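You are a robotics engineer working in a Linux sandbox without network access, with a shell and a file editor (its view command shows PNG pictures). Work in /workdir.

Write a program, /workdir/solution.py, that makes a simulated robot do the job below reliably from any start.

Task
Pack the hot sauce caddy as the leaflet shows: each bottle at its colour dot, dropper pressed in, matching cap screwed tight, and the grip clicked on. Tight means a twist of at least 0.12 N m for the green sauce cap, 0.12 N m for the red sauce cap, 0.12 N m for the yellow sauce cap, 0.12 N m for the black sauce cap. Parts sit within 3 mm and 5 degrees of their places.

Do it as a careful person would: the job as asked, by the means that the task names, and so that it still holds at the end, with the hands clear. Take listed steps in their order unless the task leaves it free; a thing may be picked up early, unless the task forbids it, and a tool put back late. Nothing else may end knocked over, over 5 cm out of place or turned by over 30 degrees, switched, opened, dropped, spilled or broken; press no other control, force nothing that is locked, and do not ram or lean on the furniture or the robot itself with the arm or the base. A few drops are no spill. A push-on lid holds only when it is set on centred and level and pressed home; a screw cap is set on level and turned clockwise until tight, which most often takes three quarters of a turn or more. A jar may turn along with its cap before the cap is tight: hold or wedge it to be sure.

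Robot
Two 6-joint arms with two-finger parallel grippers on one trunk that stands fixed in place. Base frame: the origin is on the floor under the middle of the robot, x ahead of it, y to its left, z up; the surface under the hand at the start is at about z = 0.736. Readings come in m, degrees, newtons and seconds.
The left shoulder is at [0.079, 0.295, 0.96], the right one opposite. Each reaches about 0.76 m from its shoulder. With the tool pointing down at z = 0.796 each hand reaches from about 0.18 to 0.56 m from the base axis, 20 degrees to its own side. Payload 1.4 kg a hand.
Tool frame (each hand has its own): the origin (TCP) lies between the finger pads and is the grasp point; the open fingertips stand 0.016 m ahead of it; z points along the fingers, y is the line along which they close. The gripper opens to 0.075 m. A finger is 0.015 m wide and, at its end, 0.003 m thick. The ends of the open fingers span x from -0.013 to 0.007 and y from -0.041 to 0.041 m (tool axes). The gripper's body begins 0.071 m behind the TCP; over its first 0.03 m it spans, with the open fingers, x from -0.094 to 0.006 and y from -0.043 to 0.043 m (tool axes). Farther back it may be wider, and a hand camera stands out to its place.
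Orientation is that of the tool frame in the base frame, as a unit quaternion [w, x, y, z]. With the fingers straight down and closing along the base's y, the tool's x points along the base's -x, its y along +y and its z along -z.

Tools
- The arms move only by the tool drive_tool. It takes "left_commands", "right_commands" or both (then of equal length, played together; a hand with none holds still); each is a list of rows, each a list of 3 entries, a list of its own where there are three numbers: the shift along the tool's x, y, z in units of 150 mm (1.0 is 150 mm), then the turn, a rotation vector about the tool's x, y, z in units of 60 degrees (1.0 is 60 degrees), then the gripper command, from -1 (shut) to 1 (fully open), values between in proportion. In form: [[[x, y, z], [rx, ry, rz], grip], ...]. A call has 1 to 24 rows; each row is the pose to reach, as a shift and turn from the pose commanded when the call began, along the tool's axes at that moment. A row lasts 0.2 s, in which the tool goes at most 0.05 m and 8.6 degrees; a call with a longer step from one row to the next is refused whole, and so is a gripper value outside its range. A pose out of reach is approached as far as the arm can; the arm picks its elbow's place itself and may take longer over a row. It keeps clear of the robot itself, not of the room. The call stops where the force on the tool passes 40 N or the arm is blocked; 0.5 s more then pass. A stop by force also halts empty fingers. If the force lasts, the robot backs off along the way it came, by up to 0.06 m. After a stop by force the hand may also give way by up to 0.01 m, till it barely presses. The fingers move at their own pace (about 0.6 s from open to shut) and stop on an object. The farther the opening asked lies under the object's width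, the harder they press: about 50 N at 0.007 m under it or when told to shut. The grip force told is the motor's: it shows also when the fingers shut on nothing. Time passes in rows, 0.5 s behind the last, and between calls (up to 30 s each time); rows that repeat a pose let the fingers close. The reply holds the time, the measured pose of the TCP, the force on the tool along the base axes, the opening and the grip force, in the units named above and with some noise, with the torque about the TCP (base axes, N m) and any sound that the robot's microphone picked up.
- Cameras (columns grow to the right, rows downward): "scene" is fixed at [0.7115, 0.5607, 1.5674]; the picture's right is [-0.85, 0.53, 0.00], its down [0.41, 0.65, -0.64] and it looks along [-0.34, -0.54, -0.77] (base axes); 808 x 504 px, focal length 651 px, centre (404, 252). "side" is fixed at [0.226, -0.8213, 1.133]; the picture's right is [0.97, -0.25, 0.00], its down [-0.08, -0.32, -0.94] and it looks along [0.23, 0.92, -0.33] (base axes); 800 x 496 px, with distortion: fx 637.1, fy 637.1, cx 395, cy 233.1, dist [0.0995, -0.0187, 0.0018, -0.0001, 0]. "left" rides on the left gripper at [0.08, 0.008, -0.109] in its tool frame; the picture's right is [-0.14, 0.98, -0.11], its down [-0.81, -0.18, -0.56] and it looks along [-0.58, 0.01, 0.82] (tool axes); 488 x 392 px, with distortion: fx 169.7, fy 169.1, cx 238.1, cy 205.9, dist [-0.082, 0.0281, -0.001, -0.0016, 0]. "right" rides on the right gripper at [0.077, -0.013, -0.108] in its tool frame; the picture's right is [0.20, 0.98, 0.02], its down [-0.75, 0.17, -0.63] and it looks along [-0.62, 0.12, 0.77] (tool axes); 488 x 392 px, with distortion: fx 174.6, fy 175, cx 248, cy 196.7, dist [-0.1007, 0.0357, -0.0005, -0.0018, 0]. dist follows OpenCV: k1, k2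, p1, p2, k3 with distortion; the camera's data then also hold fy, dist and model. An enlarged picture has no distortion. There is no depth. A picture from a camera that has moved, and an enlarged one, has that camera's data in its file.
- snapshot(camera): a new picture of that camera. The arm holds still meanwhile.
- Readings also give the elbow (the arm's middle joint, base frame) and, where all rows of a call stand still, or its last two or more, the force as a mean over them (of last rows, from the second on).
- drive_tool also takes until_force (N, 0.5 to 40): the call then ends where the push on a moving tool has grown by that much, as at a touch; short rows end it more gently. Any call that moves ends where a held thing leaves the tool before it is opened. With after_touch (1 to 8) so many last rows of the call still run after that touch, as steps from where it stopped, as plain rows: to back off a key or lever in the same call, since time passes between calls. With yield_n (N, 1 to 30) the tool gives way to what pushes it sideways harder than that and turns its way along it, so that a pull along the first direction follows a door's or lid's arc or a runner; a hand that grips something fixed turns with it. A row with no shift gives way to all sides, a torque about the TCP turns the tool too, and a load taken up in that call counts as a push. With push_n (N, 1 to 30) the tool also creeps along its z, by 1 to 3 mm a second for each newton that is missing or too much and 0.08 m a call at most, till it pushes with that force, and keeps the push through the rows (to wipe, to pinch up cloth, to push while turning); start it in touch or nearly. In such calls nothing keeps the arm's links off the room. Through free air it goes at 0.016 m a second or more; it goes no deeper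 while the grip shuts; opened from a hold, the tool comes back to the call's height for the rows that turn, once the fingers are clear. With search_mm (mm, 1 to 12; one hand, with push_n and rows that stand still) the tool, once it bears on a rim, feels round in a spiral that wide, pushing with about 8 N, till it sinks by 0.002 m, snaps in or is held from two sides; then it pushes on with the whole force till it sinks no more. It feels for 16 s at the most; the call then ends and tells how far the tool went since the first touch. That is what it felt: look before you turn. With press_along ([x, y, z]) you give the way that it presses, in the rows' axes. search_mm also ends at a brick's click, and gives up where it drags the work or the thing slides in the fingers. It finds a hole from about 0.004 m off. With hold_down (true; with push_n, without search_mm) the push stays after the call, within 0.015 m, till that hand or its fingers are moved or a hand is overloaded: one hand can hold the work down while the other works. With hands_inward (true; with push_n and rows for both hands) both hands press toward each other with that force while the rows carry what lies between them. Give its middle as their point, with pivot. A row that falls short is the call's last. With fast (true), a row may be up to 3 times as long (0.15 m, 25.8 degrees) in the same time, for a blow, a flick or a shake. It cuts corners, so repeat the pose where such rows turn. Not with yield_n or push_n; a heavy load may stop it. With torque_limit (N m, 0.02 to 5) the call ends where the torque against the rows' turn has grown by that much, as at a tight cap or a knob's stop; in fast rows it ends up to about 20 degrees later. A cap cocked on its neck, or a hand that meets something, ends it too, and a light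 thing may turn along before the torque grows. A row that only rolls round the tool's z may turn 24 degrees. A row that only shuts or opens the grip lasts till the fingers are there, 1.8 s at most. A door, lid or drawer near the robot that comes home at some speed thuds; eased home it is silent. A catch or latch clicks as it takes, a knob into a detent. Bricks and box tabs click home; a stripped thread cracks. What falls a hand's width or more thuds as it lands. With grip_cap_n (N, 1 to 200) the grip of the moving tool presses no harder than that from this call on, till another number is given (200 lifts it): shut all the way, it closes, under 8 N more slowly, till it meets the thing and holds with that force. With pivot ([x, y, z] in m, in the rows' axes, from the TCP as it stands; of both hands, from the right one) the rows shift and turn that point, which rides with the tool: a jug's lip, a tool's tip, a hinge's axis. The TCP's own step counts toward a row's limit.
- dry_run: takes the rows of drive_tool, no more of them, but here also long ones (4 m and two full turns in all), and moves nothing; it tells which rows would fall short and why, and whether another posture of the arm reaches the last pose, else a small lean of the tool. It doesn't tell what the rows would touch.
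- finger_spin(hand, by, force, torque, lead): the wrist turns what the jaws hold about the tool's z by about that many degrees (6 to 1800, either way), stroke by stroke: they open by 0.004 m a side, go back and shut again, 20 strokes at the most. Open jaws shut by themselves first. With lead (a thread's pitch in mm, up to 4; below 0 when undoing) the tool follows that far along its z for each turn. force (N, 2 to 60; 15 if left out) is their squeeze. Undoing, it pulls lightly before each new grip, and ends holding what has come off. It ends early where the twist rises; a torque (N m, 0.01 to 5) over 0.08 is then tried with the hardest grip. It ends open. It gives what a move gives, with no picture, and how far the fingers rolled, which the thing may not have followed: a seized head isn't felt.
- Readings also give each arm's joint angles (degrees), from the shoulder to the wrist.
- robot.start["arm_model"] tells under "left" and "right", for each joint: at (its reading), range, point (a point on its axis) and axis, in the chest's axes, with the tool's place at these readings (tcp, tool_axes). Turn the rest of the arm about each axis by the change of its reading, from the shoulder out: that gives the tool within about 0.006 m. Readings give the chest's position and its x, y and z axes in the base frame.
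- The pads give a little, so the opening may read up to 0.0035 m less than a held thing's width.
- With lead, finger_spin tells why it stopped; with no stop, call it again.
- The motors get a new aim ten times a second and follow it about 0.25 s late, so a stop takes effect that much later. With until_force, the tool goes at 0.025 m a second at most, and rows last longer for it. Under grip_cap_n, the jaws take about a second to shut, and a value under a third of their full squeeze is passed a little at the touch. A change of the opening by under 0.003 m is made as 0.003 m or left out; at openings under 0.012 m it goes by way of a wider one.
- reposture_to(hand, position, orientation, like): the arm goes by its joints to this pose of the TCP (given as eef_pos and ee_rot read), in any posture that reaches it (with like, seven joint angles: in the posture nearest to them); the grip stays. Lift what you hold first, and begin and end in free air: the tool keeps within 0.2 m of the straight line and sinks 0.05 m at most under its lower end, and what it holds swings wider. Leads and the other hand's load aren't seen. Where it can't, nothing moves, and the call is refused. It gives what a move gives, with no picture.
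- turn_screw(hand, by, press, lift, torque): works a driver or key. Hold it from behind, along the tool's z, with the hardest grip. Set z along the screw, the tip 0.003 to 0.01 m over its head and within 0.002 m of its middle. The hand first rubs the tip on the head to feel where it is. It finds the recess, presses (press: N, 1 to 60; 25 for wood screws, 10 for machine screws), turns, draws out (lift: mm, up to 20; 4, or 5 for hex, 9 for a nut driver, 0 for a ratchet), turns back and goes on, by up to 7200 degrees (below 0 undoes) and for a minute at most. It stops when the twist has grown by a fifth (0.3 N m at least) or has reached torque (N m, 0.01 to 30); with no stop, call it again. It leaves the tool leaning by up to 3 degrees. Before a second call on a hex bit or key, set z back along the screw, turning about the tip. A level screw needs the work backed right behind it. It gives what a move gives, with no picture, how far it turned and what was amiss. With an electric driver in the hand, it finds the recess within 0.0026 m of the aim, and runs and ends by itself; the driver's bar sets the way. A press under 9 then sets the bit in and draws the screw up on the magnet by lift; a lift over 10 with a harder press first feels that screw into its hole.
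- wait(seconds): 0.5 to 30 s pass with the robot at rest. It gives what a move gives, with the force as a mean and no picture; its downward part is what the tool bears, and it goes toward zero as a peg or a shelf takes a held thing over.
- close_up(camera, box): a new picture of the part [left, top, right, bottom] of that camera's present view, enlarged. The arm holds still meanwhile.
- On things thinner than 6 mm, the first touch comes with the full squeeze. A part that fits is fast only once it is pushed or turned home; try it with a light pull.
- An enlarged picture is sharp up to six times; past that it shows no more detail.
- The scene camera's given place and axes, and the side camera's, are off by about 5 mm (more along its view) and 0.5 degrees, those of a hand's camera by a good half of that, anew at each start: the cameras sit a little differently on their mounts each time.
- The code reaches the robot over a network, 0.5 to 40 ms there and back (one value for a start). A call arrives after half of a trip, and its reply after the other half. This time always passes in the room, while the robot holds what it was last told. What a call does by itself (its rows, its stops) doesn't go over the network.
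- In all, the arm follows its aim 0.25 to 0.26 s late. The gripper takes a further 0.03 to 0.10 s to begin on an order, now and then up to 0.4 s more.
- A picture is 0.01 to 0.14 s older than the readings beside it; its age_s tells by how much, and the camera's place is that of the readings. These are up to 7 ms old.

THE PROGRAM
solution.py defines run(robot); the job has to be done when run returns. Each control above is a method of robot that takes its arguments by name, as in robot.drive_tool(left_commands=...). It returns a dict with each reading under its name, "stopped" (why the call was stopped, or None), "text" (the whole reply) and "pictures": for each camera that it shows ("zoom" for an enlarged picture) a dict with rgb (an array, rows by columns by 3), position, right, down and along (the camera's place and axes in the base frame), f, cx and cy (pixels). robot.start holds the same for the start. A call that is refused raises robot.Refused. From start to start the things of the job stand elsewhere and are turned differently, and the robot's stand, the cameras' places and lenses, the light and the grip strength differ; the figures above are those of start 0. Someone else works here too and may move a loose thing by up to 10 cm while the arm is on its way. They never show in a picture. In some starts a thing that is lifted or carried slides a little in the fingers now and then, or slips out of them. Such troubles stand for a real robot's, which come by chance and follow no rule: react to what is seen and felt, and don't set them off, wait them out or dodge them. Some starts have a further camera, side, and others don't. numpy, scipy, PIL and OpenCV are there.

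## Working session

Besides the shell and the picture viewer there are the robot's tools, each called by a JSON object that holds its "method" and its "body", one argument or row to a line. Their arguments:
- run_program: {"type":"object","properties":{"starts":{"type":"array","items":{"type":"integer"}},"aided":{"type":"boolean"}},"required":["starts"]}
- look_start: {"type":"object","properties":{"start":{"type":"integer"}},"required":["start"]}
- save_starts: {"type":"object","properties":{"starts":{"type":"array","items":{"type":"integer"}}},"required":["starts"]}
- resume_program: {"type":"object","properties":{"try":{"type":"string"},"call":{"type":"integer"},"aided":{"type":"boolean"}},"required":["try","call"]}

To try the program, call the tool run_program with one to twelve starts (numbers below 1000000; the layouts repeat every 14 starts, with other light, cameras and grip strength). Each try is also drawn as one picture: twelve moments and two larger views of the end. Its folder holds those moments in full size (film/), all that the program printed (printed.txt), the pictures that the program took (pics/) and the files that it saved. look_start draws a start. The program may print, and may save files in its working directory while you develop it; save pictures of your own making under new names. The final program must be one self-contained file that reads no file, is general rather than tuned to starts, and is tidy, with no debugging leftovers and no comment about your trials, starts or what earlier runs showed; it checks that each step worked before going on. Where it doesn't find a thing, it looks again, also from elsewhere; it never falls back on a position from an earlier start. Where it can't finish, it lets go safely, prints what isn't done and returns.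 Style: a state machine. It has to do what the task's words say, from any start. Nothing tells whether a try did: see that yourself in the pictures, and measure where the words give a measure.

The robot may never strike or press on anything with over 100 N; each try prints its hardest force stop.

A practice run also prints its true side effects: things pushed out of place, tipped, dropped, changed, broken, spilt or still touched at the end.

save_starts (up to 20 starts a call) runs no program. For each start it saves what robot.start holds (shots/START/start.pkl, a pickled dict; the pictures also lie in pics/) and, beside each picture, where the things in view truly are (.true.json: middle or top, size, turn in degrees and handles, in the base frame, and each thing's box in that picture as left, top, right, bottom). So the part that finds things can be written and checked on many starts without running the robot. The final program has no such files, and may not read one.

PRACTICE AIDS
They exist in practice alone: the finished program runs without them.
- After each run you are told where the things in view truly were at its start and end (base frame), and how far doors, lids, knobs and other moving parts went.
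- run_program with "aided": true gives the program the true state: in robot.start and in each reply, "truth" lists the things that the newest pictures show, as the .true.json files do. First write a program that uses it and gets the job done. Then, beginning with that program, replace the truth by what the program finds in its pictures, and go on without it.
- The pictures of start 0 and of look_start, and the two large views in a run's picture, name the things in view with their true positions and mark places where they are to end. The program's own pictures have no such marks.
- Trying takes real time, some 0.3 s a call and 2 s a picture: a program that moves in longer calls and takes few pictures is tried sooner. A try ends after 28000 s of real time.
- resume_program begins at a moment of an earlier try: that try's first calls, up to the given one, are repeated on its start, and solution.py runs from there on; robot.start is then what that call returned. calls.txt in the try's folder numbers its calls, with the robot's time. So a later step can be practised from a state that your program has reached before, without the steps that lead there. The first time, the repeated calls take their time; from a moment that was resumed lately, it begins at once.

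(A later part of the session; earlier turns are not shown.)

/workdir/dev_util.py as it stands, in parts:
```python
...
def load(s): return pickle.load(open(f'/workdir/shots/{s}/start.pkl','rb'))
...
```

View /workdir/tmp/a.png

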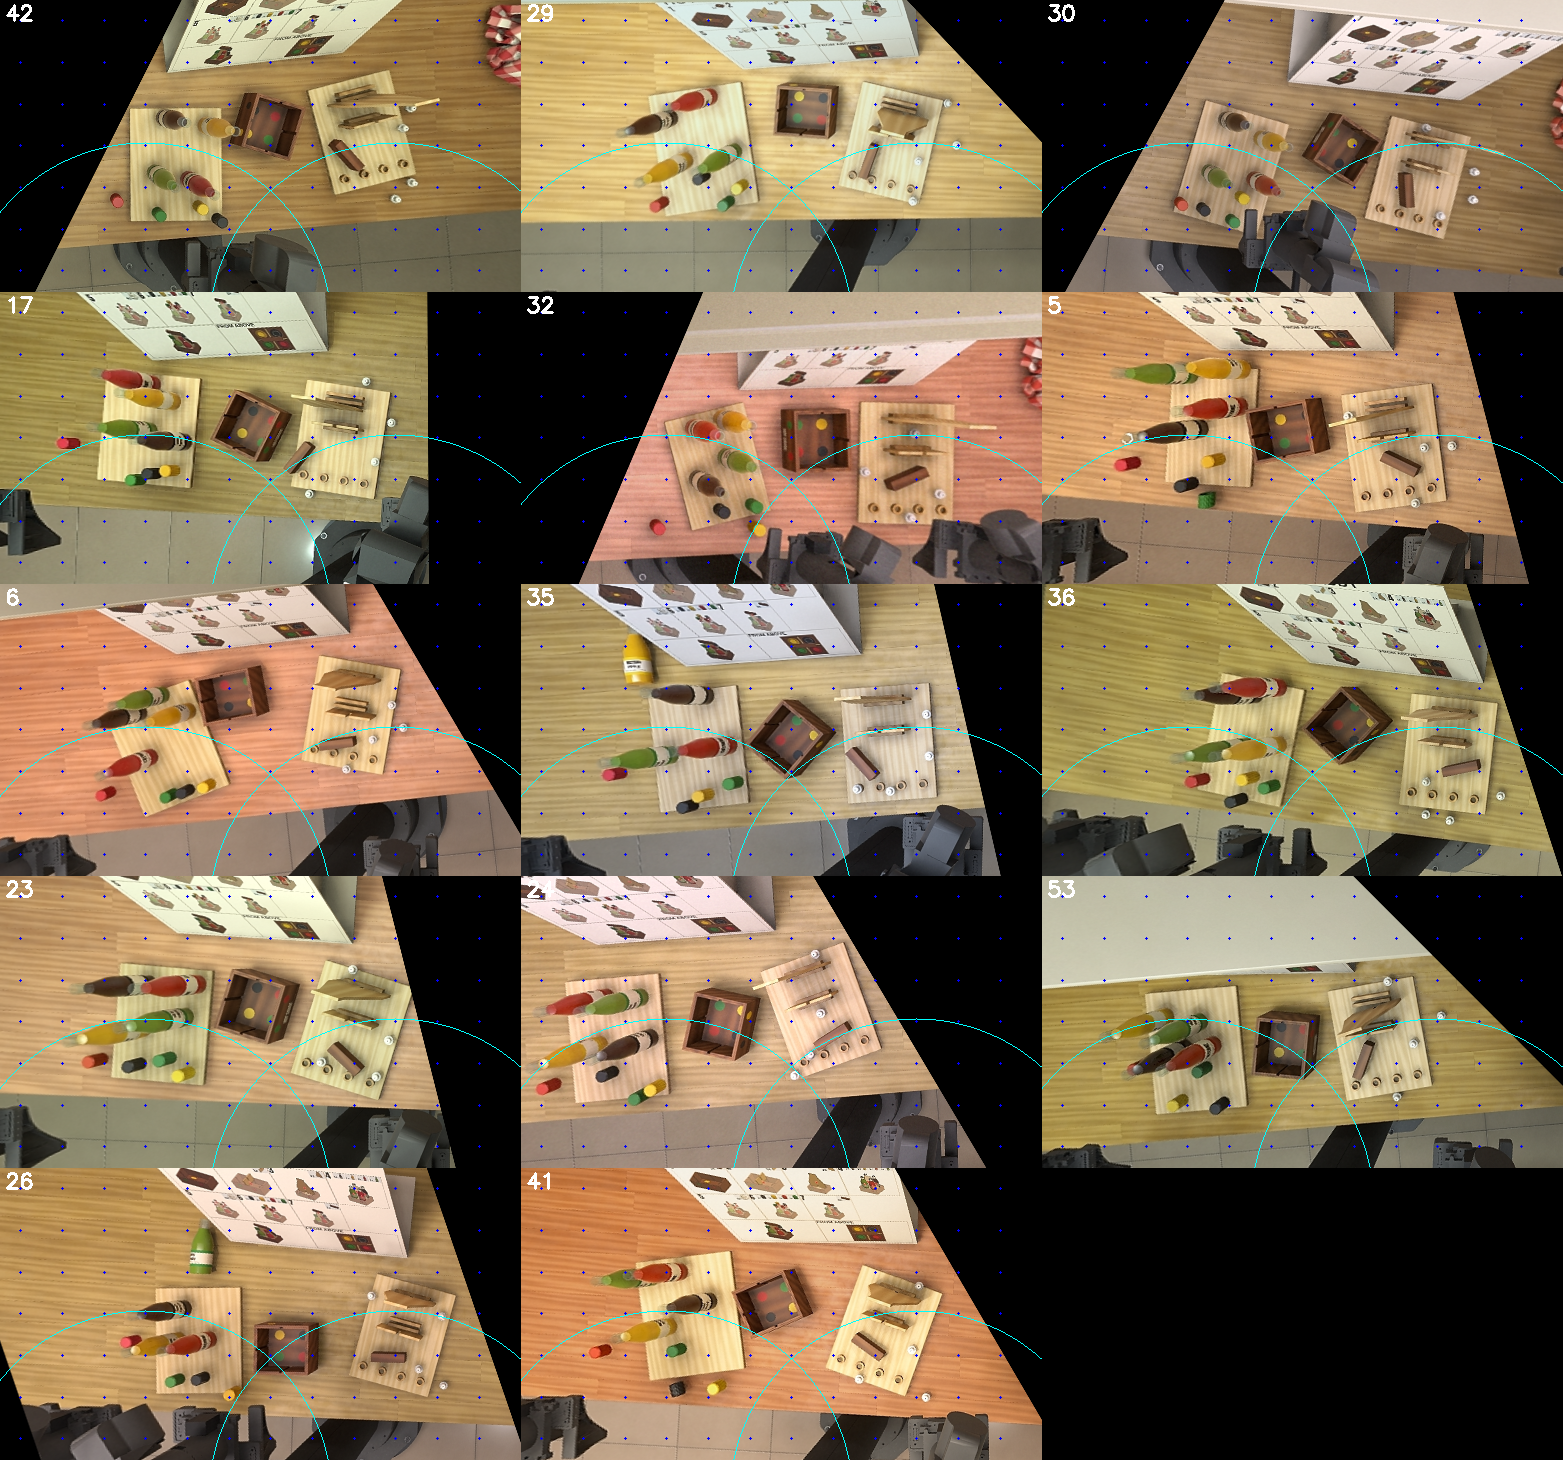

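```bash
cd /workdir; df -h . /tmp | cat; cat > kin.py <<'E'
import numpy as np
from scipy.spatial.transform import Rotation
D=np.pi/180
def rot(axis,a):
    a=np.asarray(a,float); c,s=np.cos(a),np.sin(a)
    R=np.zeros(a.shape+(3,3)); i,j=(axis+1)%3,(axis+2)%3
    R[...,axis,axis]=1; R[...,i,i]=c; R[...,j,j]=c; R[...,i,j]=-s; R[...,j,i]=s
    return R
def pose(R=np.eye(3),p=(0,0,0)):
    R=np.asarray(R,float);p=np.asarray(p,float)
    T=np.zeros(np.broadcast_shapes(R.shape[:-2],p.shape[:-1])+(4,4)); T[...,:3,:3]=R; T[...,:3,3]=p; T[...,3,3]=1
    return T
inv=np.linalg.inv
def rv(R): return Rotation.from_matrix(R).as_rotvec()
def ex(v): return Rotation.from_rotvec(v).as_matrix()
class Kin:
    def __init__(s,side):
        s.sg=-1 if side=='left' else 1; s.base=np.array([.06,-.3*s.sg,.96])
    def fk(s,q):
        q=np.asarray(q,float); sg=s.sg
        R1=rot(2,sg*q[...,0]); p=s.base+R1@[.02,0,0]
        R=R1@rot(1,q[...,1]); p=p+R@[0,0,.264]
        R=R@rot(1,q[...,2]); p=p+R@[-.06,0,.245]
        R=R@rot(1,q[...,3]); p=p+R@[0,0,.074]
        R=R@rot(0,sg*(q[...,4]-np.pi/2))@rot(2,sg*q[...,5])
        return pose(R,p+R@[.044,0,.1662])
    def ik(s,T):
        sg=s.sg; R=T[...,:3,:3]; w=T[...,:3,3]-R@[.044,0,.1662]-s.base
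        az=np.arctan2(w[...,1],w[...,0]); M=rot(2,-az)@R
        pitch=np.arctan2(M[...,0,2],M[...,2,2])%(2*np.pi); b=-np.arcsin(np.clip(M[...,1,2],-1,1)); c=np.arctan2(M[...,1,0],M[...,1,1])
        r=np.hypot(w[...,0],w[...,1])-.02-.074*np.sin(pitch); h=w[...,2]-.074*np.cos(pitch)
        l1,l2=.264,np.hypot(.06,.245)
        e=np.arccos(np.clip((r*r+h*h-l1*l1-l2*l2)/(2*l1*l2),-1,1))
        q2=np.arctan2(r,h)-np.arctan2(l2*np.sin(e),l1+l2*np.cos(e)); q3=e+np.arctan2(.06,.245)
        return np.stack([sg*az,q2,q3,pitch-q2-q3,sg*b+np.pi/2,sg*c],-1)
    def jac(s,q):
        T=s.fk(q); Ts=s.fk(q+1e-6*np.eye(6))
        return np.concatenate([Ts[:,:3,3]-T[:3,3],rv(Ts[:,:3,:3]@T[:3,:3].T)],1).T/1e-6
def read_pose(r,side): return pose(Rotation.from_quat(r[side+'_ee_rot'],scalar_first=True).as_matrix(),r[side+'_eef_pos'])
def read_q(r,side):
    k=Kin(side); q=np.delete(r[side+'_joint angles'],2)*D; T=read_pose(r,side); F=k.fk(q)
    e=np.r_[T[:3,3]-F[:3,3]-(np.array(r['chest position'])-[0,0,.96]),rv(T[:3,:3]@F[:3,:3].T)]; w=np.r_[[1/1.4e-4]*3,[1/.002]*3]
    return q+np.linalg.lstsq(np.r_[k.jac(q)*w[:,None],np.eye(6)/(.1*D)],np.r_[e*w,np.zeros(6)],rcond=None)[0]
DOWN=np.diag([-1.,1,-1])
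class DevArm(Kin):
    def __init__(s,robot,side):
        Kin.__init__(s,side); s.robot=robot; s.side=side; s.r=robot.start; s.grip=1
        s.cmd=read_pose(s.r,side)
    def sync(s,T):
        s.r=s.robot.reposture_to(hand=s.side,position=T[:3,3].tolist(),orientation=Rotation.from_matrix(T[:3,:3]).as_quat(scalar_first=True).tolist()); s.cmd=T.copy(); return s.r
    def rows(s,Ts,**k):
        for i in range(0,len(Ts),24):
            rel=inv(s.cmd)@np.array(Ts[i:i+24])
            s.r=s.robot.drive_tool(**{s.side+'_commands':[[(T[:3,3]/.15).tolist(),(rv(T[:3,:3])/D/60).tolist(),s.grip] for T in rel]},**k)
            s.cmd=Ts[i:i+24][-1]
            if s.r['stopped']: print('stopped',s.r['stopped']); break
        return s.r
    def goq(s,q,hold=0,**k):
        q0=s.ik(s.cmd)
        for n in range(1,200):
            Ts=s.fk(q0+(q-q0)*np.linspace(0,1,n+1)[:,None]); rel=inv(Ts[:-1])@Ts[1:]
            if np.linalg.norm(rel[:,:3,3],axis=1).max()<.045 and np.linalg.norm(rv(rel[:,:3,:3]),axis=1).max()<8*D: break
        return s.rows(list(Ts[1:])+[Ts[-1]]*hold,**k)
    def go(s,T,**k): return s.goq(s.ik(T),**k)
LO=np.array([-148,-88,20,-88,2,-118])*D; HI=np.array([173,118,175,88,178,118])*D
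E
cat > solution.py <<'E'
import sys,pickle,time; sys.path.insert(0,'/workdir')
from kin import *
def run(robot):
    t0=time.time()
    a=DevArm(robot,'left'); log=[]
    T=pose(DOWN,[.36,.3,1.0]); a.sync(T); q0=a.ik(T)
    amp=np.array([1,1,1,1.5,1.5,1.5])*D
    seq=np.r_[np.arange(0,2.5,.125),np.arange(2.5,-2.5,-.125),np.arange(-2.5,0.1,.125)]
    for u in seq:
        q=q0+u*amp; r=a.goq(q); log.append((q,r))
    for u in [3,3,3,-3,-3,-3,0,0,0]:
        q=q0+u*amp; r=a.goq(q); log.append((q,r))
    pickle.dump(log,open('log.pkl','wb')); print(t0,time.time())
E
```

```text
Filesystem      Size  Used Avail Use% Mounted on
/dev/vda        252G  1.7G   80G   3% /
/dev/vda        252G  1.7G   80G   3% /
```

{"method": "run_program", "body": {
  "starts": [0,3,5,9]
}}

```text
start 0: the program ran to its end; ended at 69 s after 91 calls; force stops 0; side effects: none; picture: runs/006_start0/film.png
truly, at the start (base frame, m): sauce caddy middle [0.558, 0.03, 0.762], turned -17.0 degrees; low divider middle [0.569, -0.2, 0.767], turned 104.0 degrees; tall divider middle [0.617, -0.18, 0.829], turned 103.0 degrees; green sauce bottle middle [0.445, 0.283, 0.811], turned 23.0 degrees; red sauce bottle middle [0.43, 0.204, 0.811], turned 142.0 degrees; yellow sauce bottle middle [0.557, 0.163, 0.811], turned -61.0 degrees; black sauce bottle middle [0.575, 0.261, 0.811], turned 97.0 degrees; caddy grip middle [0.489, -0.159, 0.756], turned -138.0 degrees; dropper insert middle [0.422, -0.325, 0.744], turned -19.0 degrees; green sauce cap middle [0.352, 0.278, 0.76], turned -94.0 degrees; dropper insert middle [0.383, -0.286, 0.744], turned -66.0 degrees; red sauce cap middle [0.381, 0.375, 0.75], turned -63.0 degrees; dropper insert middle [0.552, -0.295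, 0.753], turned -171.0 degrees; yellow sauce cap middle [0.368, 0.182, 0.76], turned -41.0 degrees; dropper insert middle [0.599, -0.323, 0.744], turned 120.0 degrees; black sauce cap middle [0.338, 0.138, 0.76], turned -128.0 degrees
truly, at the end (base frame, m): sauce caddy middle [0.558, 0.03, 0.762], turned -17.0 degrees; low divider middle [0.569, -0.2, 0.767], turned 104.0 degrees; tall divider middle [0.617, -0.18, 0.829], turned 103.0 degrees; green sauce bottle middle [0.445, 0.283, 0.811], turned 23.0 degrees; red sauce bottle middle [0.43, 0.204, 0.811], turned 142.0 degrees; yellow sauce bottle middle [0.557, 0.163, 0.811], turned -61.0 degrees; black sauce bottle middle [0.575, 0.261, 0.811], turned 97.0 degrees; caddy grip middle [0.489, -0.159, 0.756], turned -138.0 degrees; dropper insert middle [0.422, -0.325, 0.744], turned -19.0 degrees; green sauce cap middle [0.352, 0.278, 0.76], turned -94.0 degrees; dropper insert middle [0.383, -0.286, 0.744], turned -66.0 degrees; red sauce cap middle [0.381, 0.375, 0.75], turned -63.0 degrees; dropper insert middle [0.552, -0.295, 0.753], turned -171.0 degrees; yellow sauce cap middle [0.368, 0.182, 0.76], turned -41.0 degrees; dropper insert middle [0.599, -0.323, 0.744], turned 120.0 degrees; black sauce cap middle [0.338, 0.138, 0.76], turned -128.0 degrees
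1799050033.932319 1799050074.185212

start 3: the program ran to its end; ended at 69 s after 91 calls; force stops 0; side effects: none; picture: runs/006_start3/film.png
truly, at the start (base frame, m): sauce caddy middle [0.524, 0.031, 0.76], turned -26.0 degrees; low divider middle [0.524, -0.172, 0.766], turned 81.0 degrees; tall divider middle [0.569, -0.164, 0.828], turned 83.0 degrees; green sauce bottle middle [0.513, 0.287, 0.81], turned 59.0 degrees; red sauce bottle middle [0.624, 0.279, 0.81], turned 135.0 degrees; yellow sauce bottle middle [0.584, 0.231, 0.81], turned 77.0 degrees; black sauce bottle middle [0.488, 0.204, 0.81], turned -177.0 degrees; caddy grip middle [0.452, -0.077, 0.755], turned 142.0 degrees; dropper insert middle [0.442, -0.253, 0.752], turned 44.0 degrees; green sauce cap middle [0.398, 0.306, 0.758], turned 20.0 degrees; dropper insert middle [0.364, -0.094, 0.742], turned 77.0 degrees; red sauce cap middle [0.483, 0.474, 0.748], turned 124.0 degrees; dropper insert middle [0.535, -0.289, 0.742], turned -43.0 degrees; yellow sauce cap middle [0.42, 0.226, 0.758], turned 83.0 degrees; dropper insert middle [0.633, -0.229, 0.742], turned 44.0 degrees; black sauce cap middle [0.413, 0.268, 0.758], turned -89.0 degrees
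truly, at the end (base frame, m): sauce caddy middle [0.524, 0.031, 0.76], turned -26.0 degrees; low divider middle [0.524, -0.172, 0.766], turned 81.0 degrees; tall divider middle [0.569, -0.164, 0.828], turned 83.0 degrees; green sauce bottle middle [0.513, 0.287, 0.81], turned 59.0 degrees; red sauce bottle middle [0.624, 0.279, 0.81], turned 135.0 degrees; yellow sauce bottle middle [0.584, 0.231, 0.81], turned 77.0 degrees; black sauce bottle middle [0.488, 0.204, 0.81], turned -177.0 degrees; caddy grip middle [0.452, -0.077, 0.755], turned 142.0 degrees; dropper insert middle [0.442, -0.253, 0.752], turned 44.0 degrees; green sauce cap middle [0.398, 0.306, 0.758], turned 20.0 degrees; dropper insert middle [0.364, -0.094, 0.742], turned 77.0 degrees; red sauce cap middle [0.483, 0.474, 0.748], turned 124.0 degrees; dropper insert middle [0.535, -0.289, 0.742], turned -43.0 degrees; yellow sauce cap middle [0.42, 0.226, 0.758], turned 83.0 degrees; dropper insert middle [0.633, -0.229, 0.742], turned 44.0 degrees; black sauce cap middle [0.413, 0.268, 0.758], turned -89.0 degrees
1799050033.6977232 1799050074.284198

start 5: the program ran to its end; ended at 66 s after 91 calls; force stops 0; side effects: none; picture: runs/006_start5/film.png
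truly, at the start (base frame, m): sauce caddy middle [0.528, 0.037, 0.775], turned -79.0 degrees; low divider middle [0.516, -0.196, 0.78], turned 98.0 degrees; tall divider middle [0.567, -0.186, 0.849], turned 105.0 degrees; green sauce bottle middle [0.658, 0.291, 0.829], turned -67.0 degrees; red sauce bottle middle [0.581, 0.171, 0.829], turned 149.0 degrees; yellow sauce bottle middle [0.67, 0.166, 0.829], turned -131.0 degrees; black sauce bottle middle [0.528, 0.265, 0.829], turned 100.0 degrees; caddy grip middle [0.45, -0.224, 0.769], turned -115.0 degrees; dropper insert middle [0.561, -0.096, 0.765], turned 110.0 degrees; green sauce cap middle [0.358, 0.242, 0.76], turned -93.0 degrees; dropper insert middle [0.49, -0.34, 0.755], turned -64.0 degrees; red sauce cap middle [0.444, 0.432, 0.762], turned 7.0 degrees; dropper insert middle [0.487, -0.277, 0.765], turned -160.0 degrees; yellow sauce cap middle [0.455, 0.217, 0.772], turned -51.0 degrees; dropper insert middle [0.356, -0.258, 0.765], turned -99.0 degrees; black sauce cap middle [0.398, 0.281, 0.772], turned -123.0 degrees
truly, at the end (base frame, m): sauce caddy middle [0.528, 0.037, 0.775], turned -79.0 degrees; low divider middle [0.516, -0.196, 0.78], turned 98.0 degrees; tall divider middle [0.567, -0.186, 0.849], turned 105.0 degrees; green sauce bottle middle [0.658, 0.291, 0.829], turned -67.0 degrees; red sauce bottle middle [0.581, 0.171, 0.829], turned 149.0 degrees; yellow sauce bottle middle [0.67, 0.166, 0.829], turned -131.0 degrees; black sauce bottle middle [0.528, 0.265, 0.829], turned 100.0 degrees; caddy grip middle [0.45, -0.224, 0.769], turned -115.0 degrees; dropper insert middle [0.561, -0.096, 0.765], turned 110.0 degrees; green sauce cap middle [0.358, 0.242, 0.76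], turned -93.0 degrees; dropper insert middle [0.49, -0.34, 0.755], turned -64.0 degrees; red sauce cap middle [0.444, 0.432, 0.762], turned 7.0 degrees; dropper insert middle [0.487, -0.277, 0.765], turned -160.0 degrees; yellow sauce cap middle [0.455, 0.217, 0.772], turned -51.0 degrees; dropper insert middle [0.356, -0.258, 0.765], turned -99.0 degrees; black sauce cap middle [0.398, 0.281, 0.772], turned -123.0 degrees
1799050035.8485467 1799050074.9535623

start 9: the program ran to its end; ended at 67 s after 91 calls; force stops 0; side effects: none; picture: runs/006_start9/film.png
truly, at the start (base frame, m): sauce caddy middle [0.535, 0.013, 0.768], turned -17.0 degrees; low divider middle [0.503, -0.206, 0.773], turned 73.0 degrees; tall divider middle [0.574, -0.228, 0.842], turned 73.0 degrees; green sauce bottle middle [0.505, 0.201, 0.822], turned -142.0 degrees; red sauce bottle middle [0.583, 0.171, 0.822], turned -83.0 degrees; yellow sauce bottle middle [0.478, 0.303, 0.822], turned 110.0 degrees; black sauce bottle middle [0.582, 0.288, 0.822], turned 107.0 degrees; caddy grip middle [0.409, -0.189, 0.762], turned 47.0 degrees; dropper insert middle [0.4, -0.129, 0.758], turned -67.0 degrees; green sauce cap middle [0.407, 0.236, 0.765], turned -98.0 degrees; dropper insert middle [0.618, -0.203, 0.758], turned -54.0 degrees; red sauce cap middle [0.402, 0.411, 0.754], turned 162.0 degrees; dropper insert middle [0.451, -0.288, 0.758], turned 136.0 degrees; yellow sauce cap middle [0.372, 0.192, 0.765], turned 94.0 degrees; dropper insert middle [0.365, -0.258, 0.758], turned 92.0 degrees; black sauce cap middle [0.393, 0.308, 0.765], turned -153.0 degrees
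truly, at the end (base frame, m): sauce caddy middle [0.535, 0.013, 0.768], turned -17.0 degrees; low divider middle [0.503, -0.206, 0.773], turned 73.0 degrees; tall divider middle [0.574, -0.228, 0.842], turned 73.0 degrees; green sauce bottle middle [0.505, 0.201, 0.822], turned -142.0 degrees; red sauce bottle middle [0.583, 0.171, 0.822], turned -83.0 degrees; yellow sauce bottle middle [0.478, 0.303, 0.822], turned 110.0 degrees; black sauce bottle middle [0.582, 0.288, 0.822], turned 107.0 degrees; caddy grip middle [0.409, -0.189, 0.762], turned 47.0 degrees; dropper insert middle [0.4, -0.129, 0.758], turned -67.0 degrees; green sauce cap middle [0.407, 0.236, 0.765], turned -98.0 degrees; dropper insert middle [0.618, -0.203, 0.758], turned -54.0 degrees; red sauce cap middle [0.402, 0.411, 0.754], turned 162.0 degrees; dropper insert middle [0.451, -0.288, 0.758], turned 136.0 degrees; yellow sauce cap middle [0.372, 0.192, 0.765], turned 94.0 degrees; dropper insert middle [0.365, -0.258, 0.758], turned 92.0 degrees; black sauce cap middle [0.393, 0.308, 0.765], turned -153.0 degrees
1799050035.576864 1799050074.3876343
```

```bash
cd /workdir; ls runs; python3 -c "
from kin import *
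import pickle,glob
np.set_printoptions(precision=2,suppress=True,linewidth=200,floatmode='fixed',sign=' ')
k=Kin('left')
for n,f in enumerate(sorted(glob.glob('runs/*/log.pkl'))):
  log=pickle.load(open(f,'rb')); q0=log[0][0]; print(f)
  for i,(qc,r) in enumerate(log):
    q=read_q(r,'left'); tau=k.jac(q).T@np.r_[r['left_force'],r['left_ft_torque']]
    if (n==0 and (14<i<46 or i>80)) or i in(20,60): print(i,'%5.2f'%((qc-q0)[0]/D),(q-q0)/D,(qc-q)/D,tau)
"
```

```text
002_start0
003_start0
006_start0
006_start3
006_start5
006_start9
runs/006_start0/log.pkl
15  1.87 [ 1.31  0.86  1.33  2.18  1.93  2.14] [ 0.56  1.01  0.55  0.63  0.88  0.67] [-0.18 -0.41 -0.26  0.07  0.05 -0.02]
16  2.00 [ 1.43  1.34  1.38  2.57  2.20  2.32] [ 0.57  0.66  0.62  0.43  0.80  0.68] [-0.35 -0.07  0.24  0.26  0.20 -0.11]
17  2.12 [ 1.50  1.34  1.68  2.74  2.26  2.41] [ 0.63  0.78  0.45  0.44  0.93  0.78] [-0.07 -0.17 -0.25 -0.11  0.02 -0.04]
18  2.25 [ 1.86  1.34  1.71  2.83  2.84  2.80] [ 0.39  0.91  0.54  0.55  0.54  0.57] [-0.04 -0.27 -0.08  0.16 -0.02 -0.03]
19  2.38 [ 1.91  1.42  1.79  2.91  2.88  2.89] [ 0.46  0.96  0.59  0.65  0.69  0.67] [ 0.07 -0.27 -0.20  0.03 -0.09 -0.01]
20  2.50 [ 1.93  1.45  1.95  3.00  2.86  2.90] [ 0.57  1.05  0.55  0.75  0.89  0.85] [-0.27 -0.17 -0.03  0.11  0.14 -0.06]
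21  2.38 [ 1.93  1.64  1.91  3.19  2.90  2.91] [ 0.44  0.74  0.46  0.38  0.66  0.65] [-0.35 -0.12  0.15  0.19  0.19 -0.07]
22  2.25 [ 1.92  1.73  1.91  3.20  2.91  2.90] [ 0.33  0.52  0.34  0.18  0.47  0.47] [-0.03 -0.25 -0.17  0.08 -0.05 -0.02]
23  2.12 [ 1.89  1.73  1.89  3.20  2.87  2.88] [ 0.24  0.40  0.24 -0.01  0.31  0.31] [ 0.13  0.04  0.12  0.07 -0.12  0.03]
24  2.00 [ 1.89  1.71  1.89  3.17  2.88  2.88] [ 0.11  0.29  0.11 -0.17  0.12  0.12] [ 0.08  0.03 -0.07 -0.07  0.01 -0.04]
25  1.87 [ 1.79  1.69  1.92  3.13  2.82  2.89] [ 0.09  0.19 -0.04 -0.32 -0.01 -0.08] [ 0.00 -0.05  0.17  0.23 -0.00 -0.00]
26  1.75 [ 1.71  1.67  1.88  3.14  2.76  2.79] [ 0.04  0.08 -0.13 -0.52 -0.14 -0.17] [ 0.13  0.07  0.13  0.08 -0.09 -0.01]
27  1.62 [ 1.63  1.67  1.84  3.08  2.73  2.65] [-0.00 -0.05 -0.22 -0.65 -0.29 -0.21] [ 0.03  0.08  0.02 -0.00 -0.01  0.00]
28  1.50 [ 1.62  1.68  1.81  2.86  2.70  2.65] [-0.12 -0.18 -0.31 -0.61 -0.45 -0.40] [-0.12  0.15  0.09 -0.03  0.10 -0.00]
29  1.38 [ 1.60  1.66  1.81  2.77  2.66  2.36] [-0.22 -0.28 -0.44 -0.71 -0.60 -0.30] [ 0.15  0.26  0.38  0.16 -0.03  0.02]
30  1.25 [ 1.47  1.66  1.80  2.49  2.39  2.18] [-0.22 -0.41 -0.55 -0.62 -0.51 -0.31] [ 0.16  0.13  0.17  0.04 -0.07  0.04]
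31  1.12 [ 1.48  1.67  1.80  2.05  2.39  2.18] [-0.35 -0.55 -0.67 -0.36 -0.70 -0.50] [ 0.14  0.49  0.50  0.07 -0.09  0.06]
32  1.00 [ 1.32  1.66  1.79  2.06  2.22  2.00] [-0.32 -0.66 -0.79 -0.56 -0.72 -0.50] [ 0.11  0.64  0.74  0.12 -0.07  0.06]
33  0.88 [ 1.29  1.64  1.78  1.69  2.02  1.98] [-0.41 -0.77 -0.90 -0.38 -0.71 -0.67] [ 0.20  0.39  0.09 -0.22 -0.11  0.07]
34  0.75 [ 1.13  1.66  1.75  1.52  1.91  1.79] [-0.38 -0.91 -1.00 -0.39 -0.79 -0.67] [ 0.18  0.44  0.36 -0.01 -0.04  0.02]
35  0.62 [ 1.16  1.65  1.59  1.51  1.80  1.49] [-0.54 -1.02 -0.96 -0.57 -0.87 -0.55] [-0.08  0.48  0.51  0.11  0.02  0.01]
36  0.50 [ 0.92  1.61  1.39  1.42  1.29  1.31] [-0.42 -1.11 -0.89 -0.67 -0.54 -0.56] [ 0.10  0.11  0.24  0.12 -0.02  0.04]
37  0.38 [ 0.82  1.65  1.20  1.00  1.25  1.20] [-0.45 -1.27 -0.82 -0.43 -0.68 -0.64] [ 0.28  0.13 -0.25 -0.34 -0.19  0.12]
38  0.25 [ 0.62  1.43  1.15  0.82  0.98  1.11] [-0.37 -1.18 -0.90 -0.45 -0.61 -0.73] [ 0.15  0.28  0.06 -0.15 -0.02  0.06]
39  0.12 [ 0.55  1.36  0.94  0.78  0.89  0.74] [-0.42 -1.23 -0.81 -0.60 -0.71 -0.56] [ 0.23  0.36  0.28 -0.02 -0.14  0.07]
40  0.00 [ 0.26  1.33  0.74  0.69  0.49  0.50] [-0.26 -1.33 -0.74 -0.69 -0.49 -0.50] [ 0.18  0.21  0.04 -0.12 -0.09  0.10]
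41 -0.12 [ 0.23  1.12  0.68  0.41  0.46  0.43] [-0.35 -1.24 -0.81 -0.60 -0.65 -0.62] [ 0.17  0.20  0.03 -0.13 -0.09  0.04]
42 -0.25 [ 0.18  0.92  0.53  0.01  0.39 -0.02] [-0.43 -1.17 -0.78 -0.39 -0.76 -0.35] [-0.07  0.31  0.09 -0.15  0.08  0.04]
43 -0.38 [ 0.04  0.88  0.29  0.03  0.20 -0.08] [-0.42 -1.25 -0.67 -0.60 -0.76 -0.48] [ 0.17  0.24  0.15 -0.05 -0.09  0.07]
44 -0.50 [-0.13  0.56  0.26 -0.35  0.12 -0.22] [-0.37 -1.06 -0.76 -0.40 -0.87 -0.53] [ 0.28  0.10 -0.06 -0.10 -0.16  0.10]
45 -0.62 [-0.13  0.56  0.26 -0.39 -0.08 -0.55] [-0.49 -1.18 -0.88 -0.55 -0.85 -0.39] [ 0.08  0.20  0.18  0.06 -0.05  0.06]
60 -2.50 [-2.08 -1.11 -1.82 -2.98 -2.97 -3.20] [-0.42 -1.39 -0.68 -0.77 -0.78 -0.55] [-0.20  0.27  0.16 -0.05  0.14  0.01]
81  3.00 [ 2.57  2.13  2.39  3.61  3.24  3.49] [ 0.43  0.87  0.61  0.89  1.26  1.01] [-0.18 -0.05  0.19  0.22  0.07 -0.05]
82  3.00 [ 2.59  2.16  2.42  3.91  3.67  3.85] [ 0.41  0.84  0.58  0.59  0.83  0.65] [-0.10 -0.32 -0.14  0.17  0.08 -0.10]
83  3.00 [ 2.59  2.16  2.42  3.91  3.67  3.85] [ 0.41  0.84  0.58  0.59  0.83  0.65] [-0.10 -0.23 -0.20  0.03  0.03 -0.04]
84 -3.00 [-2.86 -2.20 -2.29 -3.39 -3.29 -3.64] [-0.14 -0.80 -0.71 -1.11 -1.21 -0.86] [ 0.14  0.27  0.22  0.03 -0.03  0.07]
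85 -3.00 [-2.82 -2.18 -2.32 -3.82 -3.70 -4.13] [-0.18 -0.82 -0.68 -0.68 -0.80 -0.37] [-0.03  0.18  0.37  0.26  0.05  0.05]
86 -3.00 [-2.82 -2.18 -2.32 -3.82 -3.71 -4.18] [-0.18 -0.82 -0.68 -0.68 -0.79 -0.32] [ 0.17  0.05  0.25  0.24 -0.07  0.05]
87  0.00 [-0.52 -0.86 -0.25 -0.77 -0.96 -0.82] [ 0.52  0.86  0.25  0.77  0.96  0.82] [-0.25 -0.44 -0.14  0.23  0.13 -0.09]
88  0.00 [-0.49 -0.86 -0.24 -0.66 -0.60 -0.38] [ 0.49  0.86  0.24  0.66  0.60  0.38] [-0.38 -0.06  0.11  0.14  0.19 -0.07]
89  0.00 [-0.49 -0.86 -0.24 -0.66 -0.60 -0.38] [ 0.49  0.86  0.24  0.66  0.60  0.38] [-0.01 -0.09 -0.20 -0.14 -0.01 -0.06]
runs/006_start3/log.pkl
20  2.50 [ 2.16  1.51  1.90  3.06  3.24  3.39] [ 0.34  0.99  0.60  0.69  0.51  0.36] [-0.19 -0.23 -0.14  0.07  0.13 -0.07]
60 -2.50 [-2.12 -1.15 -1.84 -2.89 -2.97 -3.16] [-0.38 -1.35 -0.66 -0.86 -0.78 -0.59] [-0.14  0.36  0.35  0.07  0.10 -0.01]
runs/006_start5/log.pkl
20  2.50 [ 1.98  1.40  2.02  3.06  2.98  3.19] [ 0.52  1.10  0.48  0.69  0.77  0.56] [-0.15 -0.27 -0.23  0.02  0.10 -0.05]
60 -2.50 [-2.15 -1.14 -1.59 -2.88 -3.18 -3.33] [-0.35 -1.36 -0.91 -0.87 -0.57 -0.42] [ 0.19  0.40  0.52  0.20 -0.04  0.05]
runs/006_start9/log.pkl
20  2.50 [ 2.28  1.74  1.93  3.21  3.11  3.39] [ 0.22  0.76  0.57  0.54  0.64  0.36] [-0.11 -0.23 -0.08  0.15  0.07 -0.06]
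60 -2.50 [-1.97 -1.76 -1.57 -3.59 -2.72 -3.19] [-0.53 -0.74 -0.93 -0.16 -1.03 -0.56] [ 0.18  0.16 -0.11 -0.22 -0.05  0.04]
```

```bash
cd /workdir; cat > solution.py <<'E'
import sys,pickle,time; sys.path.insert(0,'/workdir')
from kin import *
np.set_printoptions(precision=2,suppress=True,linewidth=200,floatmode='fixed',sign=' ')
def run(robot):
    f=open('out.txt','w')
    a=DevArm(robot,'left'); rng=np.random.default_rng(0)
    T=pose(DOWN,[.36,.45,.95]); a.sync(T); q0=a.ik(T)
    def show(tag,r):
        q=read_q(r,'left'); print(tag,(a.ik(a.cmd)-q)/D,(a.cmd[:3,3]-r['left_eef_pos'])*1e3,np.array(r.get('left_mean force',r['left_force'])),r['left_ft_torque'],r['left_eef_pos'][2],r['time'],r['stopped'],file=f)
    show('sync',a.r)
    for i in range(2): show('same',a.goq(q0))
    for i in range(5): show('tiny',a.goq(q0+(i%2*2-1)*1e-4))
    for i in range(6): show('j6',a.goq(q0+np.eye(6)[5]*(i+1)*.5*D))
    for i in range(6): show('j1',a.goq(q0+np.eye(6)[0]*(i+1)*.2*D))
    d=np.array([.45,1.05,.65,.6,.75,.6])*D
    for i in range(5):
        q=q0+rng.normal(size=6)*2*D; a.goq(q)
        show('dither',a.rows([a.fk(q+d*(-1)**k*m) for k,m in enumerate(np.r_[np.linspace(2,.6,14),0,0])]))
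    a.grip=-1
    T=pose(DOWN,[.47,.47,.78]); a.go(pose(DOWN,[.45,.47,.9])); show('go',a.go(T))
    for z in list(np.arange(.768,.715,-.004))+list(np.arange(.72,.775,.006)):
        T=T.copy(); T[2,3]=z; show('z%.3f'%z,a.rows([T]*3))
    T2=T.copy(); T2[2,3]=.73
    show('until',a.rows([T2],until_force=5)); print(a.r['text'][-300:],file=f)
    show('wait',robot.wait(seconds=1))
    show('push',a.rows([T2]*8,push_n=20));print(a.r['text'][-300:],file=f)
    show('wait',robot.wait(seconds=1))
    f.close()
E
```

```text
(no output)
```

{"method": "run_program", "body": {
  "starts": [8]
}}

```text
start 8: the program crashed; ended at 16 s after 22 calls; force stops 0; side effects: none; picture: runs/007_start8/film.png
truly, at the start (base frame, m): sauce caddy middle [0.518, -0.097, 0.768], turned 137.0 degrees; low divider middle [0.478, -0.325, 0.773], turned 84.0 degrees; tall divider middle [0.547, -0.332, 0.838], turned 84.0 degrees; green sauce bottle middle [0.462, 0.16, 0.82], turned 176.0 degrees; red sauce bottle middle [0.603, 0.084, 0.82], turned 89.0 degrees; yellow sauce bottle middle [0.466, 0.083, 0.82], turned 121.0 degrees; black sauce bottle middle [0.587, 0.14, 0.82], turned 122.0 degrees; caddy grip middle [0.418, -0.359, 0.762], turned -78.0 degrees; dropper insert middle [0.349, -0.448, 0.749], turned 12.0 degrees; green sauce cap middle [0.37, 0.091, 0.766], turned -169.0 degrees; dropper insert middle [0.303, -0.269, 0.749], turned 74.0 degrees; red sauce cap middle [0.384, 0.259, 0.766], turned 160.0 degrees; dropper insert middle [0.289, -0.327, 0.749], turned 105.0 degrees; yellow sauce cap middle [0.39, 0.141, 0.766], turned -147.0 degrees; dropper insert middle [0.384, -0.274, 0.759], turned 134.0 degrees; black sauce cap middle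 [0.338, 0.168, 0.766], turned -64.0 degrees
truly, at the end (base frame, m): sauce caddy middle [0.518, -0.097, 0.768], turned 137.0 degrees; low divider middle [0.478, -0.325, 0.773], turned 84.0 degrees; tall divider middle [0.547, -0.332, 0.838], turned 84.0 degrees; green sauce bottle middle [0.462, 0.16, 0.82], turned 176.0 degrees; red sauce bottle middle [0.603, 0.084, 0.82], turned 89.0 degrees; yellow sauce bottle middle [0.466, 0.083, 0.82], turned 121.0 degrees; black sauce bottle middle [0.587, 0.14, 0.82], turned 122.0 degrees; caddy grip middle [0.418, -0.359, 0.762], turned -78.0 degrees; dropper insert middle [0.349, -0.448, 0.749], turned 12.0 degrees; green sauce cap middle [0.37, 0.091, 0.766], turned -169.0 degrees; dropper insert middle [0.303, -0.269, 0.749], turned 74.0 degrees; red sauce cap middle [0.384, 0.259, 0.766], turned 160.0 degrees; dropper insert middle [0.289, -0.327, 0.749], turned 105.0 degrees; yellow sauce cap middle [0.39, 0.141, 0.766], turned -147.0 degrees; dropper insert middle [0.384, -0.274, 0.759], turned 134.0 degrees; black sauce cap middle [0.338, 0.168, 0.766], turned -64.0 degrees
Traceback (most recent call last):
  File "solution.py", line 18, in run
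    show('dither',a.rows([a.fk(q+d*(-1)**k*m) for k,m in enumerate(np.r_[np.linspace(2,.6,14),0,0])]))
                  ~~~~~~^^^^^^^^^^^^^^^^^^^^^^^^^^^^^^^^^^^^^^^^^^^^^^^^^^^^^^^^^^^^^^^^^^^^^^^^^^^^^
  File "/workdir/kin.py", line 54, in rows
    s.r=s.robot.drive_tool(**{s.side+'_commands':[[(T[:3,3]/.15).tolist(),(rv(T[:3,:3])/D/60).tolist(),s.grip] for T in rel]},**k)
        ~~~~~~~~~~~~~~~~~~^^^^^^^^^^^^^^^^^^^^^^^^^^^^^^^^^^^^^^^^^^^^^^^^^^^^^^^^^^^^^^^^^^^^^^^^^^^^^^^^^^^^^^^^^^^^^^^^^^^^^^^^
Refused: row 2 steps farther than a row can; nothing moved
```

```bash
cd /workdir; cat $(ls -d runs/* | tail -1)/out.txt
```

```text
sync [ 0.34  0.86 -0.81 -0.05 -0.33 -2.44] [ 4.70  0.40 -1.80] [-2.60 -0.40 -0.90] [0.01, 0.04, 0.02] 0.9518 1.4 None
same [ 0.39  0.86 -0.83  0.01 -0.32 -0.55] [ 4.70 -1.30 -1.70] [-2.92 -0.76 -0.60] [-0.01, -0.04, 0.02] 0.9517 2.1 None
same [ 0.39  0.86 -0.83  0.01 -0.32 -0.55] [ 4.70 -1.30 -1.70] [-2.91 -0.98 -0.79] [0.0, 0.03, 0.05] 0.9517 2.8 None
tiny [ 0.38  0.85 -0.84  0.00 -0.32 -0.56] [ 4.74 -1.26 -1.65] [-3.10 -1.40 -1.20] [0.02, -0.01, 0.03] 0.9517 3.5 None
tiny [ 0.39  0.86 -0.83  0.01 -0.31 -0.54] [ 4.66 -1.34 -1.75] [-3.60 -0.30 -1.20] [0.02, 0.03, 0.05] 0.9517 4.2 None
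tiny [ 0.38  0.84 -0.83  0.01 -0.32 -0.56] [ 4.64 -1.26 -1.65] [-2.70 -1.30 -0.80] [0.02, -0.01, 0.02] 0.9517 5.0 None
tiny [ 0.39  0.86 -0.82  0.02 -0.30 -0.49] [ 4.56 -1.34 -1.75] [-2.90 -0.70 -0.80] [0.02, 0.01, 0.02] 0.9517 5.7 None
tiny [ 0.38  0.85 -0.83  0.01 -0.31 -0.50] [ 4.64 -1.26 -1.65] [-2.40  0.00 -1.30] [0.04, -0.02, 0.02] 0.9517 6.4 None
j6 [ 0.23  0.78 -0.78 -0.03 -0.32 -0.07] [ 4.20 -0.88 -1.50] [-3.00 -1.00 -1.20] [0.0, 0.03, 0.0] 0.9515 7.1 None
j6 [ 0.24  0.73 -0.73 -0.03 -0.31  0.39] [ 4.11 -1.37 -1.40] [-2.30 -0.70 -0.80] [0.02, -0.01, -0.02] 0.9514 7.8 None
j6 [ 0.23  0.74 -0.74 -0.04 -0.32  0.72] [ 4.12 -1.55 -1.40] [-2.90 -1.00 -1.20] [-0.01, 0.01, -0.04] 0.9514 8.5 None
j6 [ 0.23  0.54 -0.55 -0.04 -0.32  0.63] [ 3.43 -1.84 -1.00] [-3.50 -1.70 -1.10] [0.04, 0.01, -0.03] 0.951 9.2 None
j6 [ 0.22  0.55 -0.44 -0.04 -0.34  0.80] [ 2.94 -2.12 -1.50] [-2.90 -1.10 -2.50] [0.05, -0.03, -0.02] 0.9515 10.1 None
j6 [ 0.24  0.54 -0.37 -0.03 -0.29  0.57] [ 2.56 -2.10 -1.70] [-2.90 -1.10 -0.70] [0.03, 0.01, -0.02] 0.9517 10.8 None
j1 [ 0.35  0.56 -0.44  0.02 -0.32 -0.88] [ 3.02 -1.55 -1.50] [-2.10 -0.60  0.30] [0.02, 0.04, 0.03] 0.9515 11.5 None
j1 [ 0.32  0.55 -0.44  0.01 -0.30 -0.56] [ 2.94 -1.60 -1.50] [-1.40 -0.20 -1.00] [0.03, 0.0, 0.04] 0.9515 12.2 None
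j1 [ 0.30  0.55 -0.43  0.01 -0.29 -0.49] [ 2.85 -1.55 -1.50] [-1.20 -0.30 -0.80] [0.04, 0.01, -0.02] 0.9515 12.9 None
j1 [ 0.27  0.55 -0.44  0.03 -0.33 -0.50] [ 2.77 -1.50 -1.50] [-2.00 -0.80 -0.60] [0.0, 0.02, 0.04] 0.9515 13.6 None
j1 [ 0.29  0.58 -0.40 -0.06 -0.29 -0.47] [ 2.97 -1.46 -1.80] [-2.90 -0.70 -1.30] [0.07, 0.04, 0.03] 0.9518 14.4 None
j1 [ 0.29  0.56 -0.42  0.01 -0.28 -0.51] [ 2.78 -1.52 -1.60] [-2.00 -1.00 -0.40] [-0.02, 0.04, 0.05] 0.9516 15.1 None
```

```bash
cd /workdir; python3 - <<'E'
s=open('solution.py').read()
s=s.replace("[.45,1.05,.65,.6,.75,.6]","[.45,1.05,-.65,.6,.75,.6]")
import re
s='\n'.join(l for l in s.split('\n') if not re.search("show\('(same|tiny|j6|j1)",l))
open('solution.py','w').write(s)
E
```

```text
<stdin>:4: SyntaxWarning: invalid escape sequence '\('
```

{"method": "run_program", "body": {
  "starts": [8]
}}

```text
start 8: the program ran to its end; ended at 61 s after 41 calls; force stops 0; side effects: none; picture: runs/008_start8/film.png
truly, at the start (base frame, m): sauce caddy middle [0.518, -0.097, 0.768], turned 137.0 degrees; low divider middle [0.478, -0.325, 0.773], turned 84.0 degrees; tall divider middle [0.547, -0.332, 0.838], turned 84.0 degrees; green sauce bottle middle [0.462, 0.16, 0.82], turned 176.0 degrees; red sauce bottle middle [0.603, 0.084, 0.82], turned 89.0 degrees; yellow sauce bottle middle [0.466, 0.083, 0.82], turned 121.0 degrees; black sauce bottle middle [0.587, 0.14, 0.82], turned 122.0 degrees; caddy grip middle [0.418, -0.359, 0.762], turned -78.0 degrees; dropper insert middle [0.349, -0.448, 0.749], turned 12.0 degrees; green sauce cap middle [0.37, 0.091, 0.766], turned -169.0 degrees; dropper insert middle [0.303, -0.269, 0.749], turned 74.0 degrees; red sauce cap middle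 [0.384, 0.259, 0.766], turned 160.0 degrees; dropper insert middle [0.289, -0.327, 0.749], turned 105.0 degrees; yellow sauce cap middle [0.39, 0.141, 0.766], turned -147.0 degrees; dropper insert middle [0.384, -0.274, 0.759], turned 134.0 degrees; black sauce cap middle [0.338, 0.168, 0.766], turned -64.0 degrees
truly, at the end (base frame, m): sauce caddy middle [0.518, -0.097, 0.768], turned 137.0 degrees; low divider middle [0.478, -0.325, 0.773], turned 84.0 degrees; tall divider middle [0.547, -0.332, 0.838], turned 84.0 degrees; green sauce bottle middle [0.462, 0.16, 0.82], turned 176.0 degrees; red sauce bottle middle [0.603, 0.084, 0.82], turned 89.0 degrees; yellow sauce bottle middle [0.466, 0.083, 0.82], turned 121.0 degrees; black sauce bottle middle [0.587, 0.14, 0.82], turned 122.0 degrees; caddy grip middle [0.418, -0.359, 0.762], turned -78.0 degrees; dropper insert middle [0.349, -0.448, 0.749], turned 12.0 degrees; green sauce cap middle [0.37, 0.091, 0.766], turned -169.0 degrees; dropper insert middle [0.303, -0.269, 0.749], turned 74.0 degrees; red sauce cap middle [0.384, 0.259, 0.766], turned 160.0 degrees; dropper insert middle [0.289, -0.327, 0.749], turned 105.0 degrees; yellow sauce cap middle [0.39, 0.141, 0.766], turned -147.0 degrees; dropper insert middle [0.384, -0.274, 0.759], turned 134.0 degrees; black sauce cap middle [0.338, 0.168, 0.766], turned -64.0 degrees
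stopped stopped in row 1 (left hand): the force on the tool changed by as much as was asked; the commanded pose now lies on the row's line, as far along as the tool got
```

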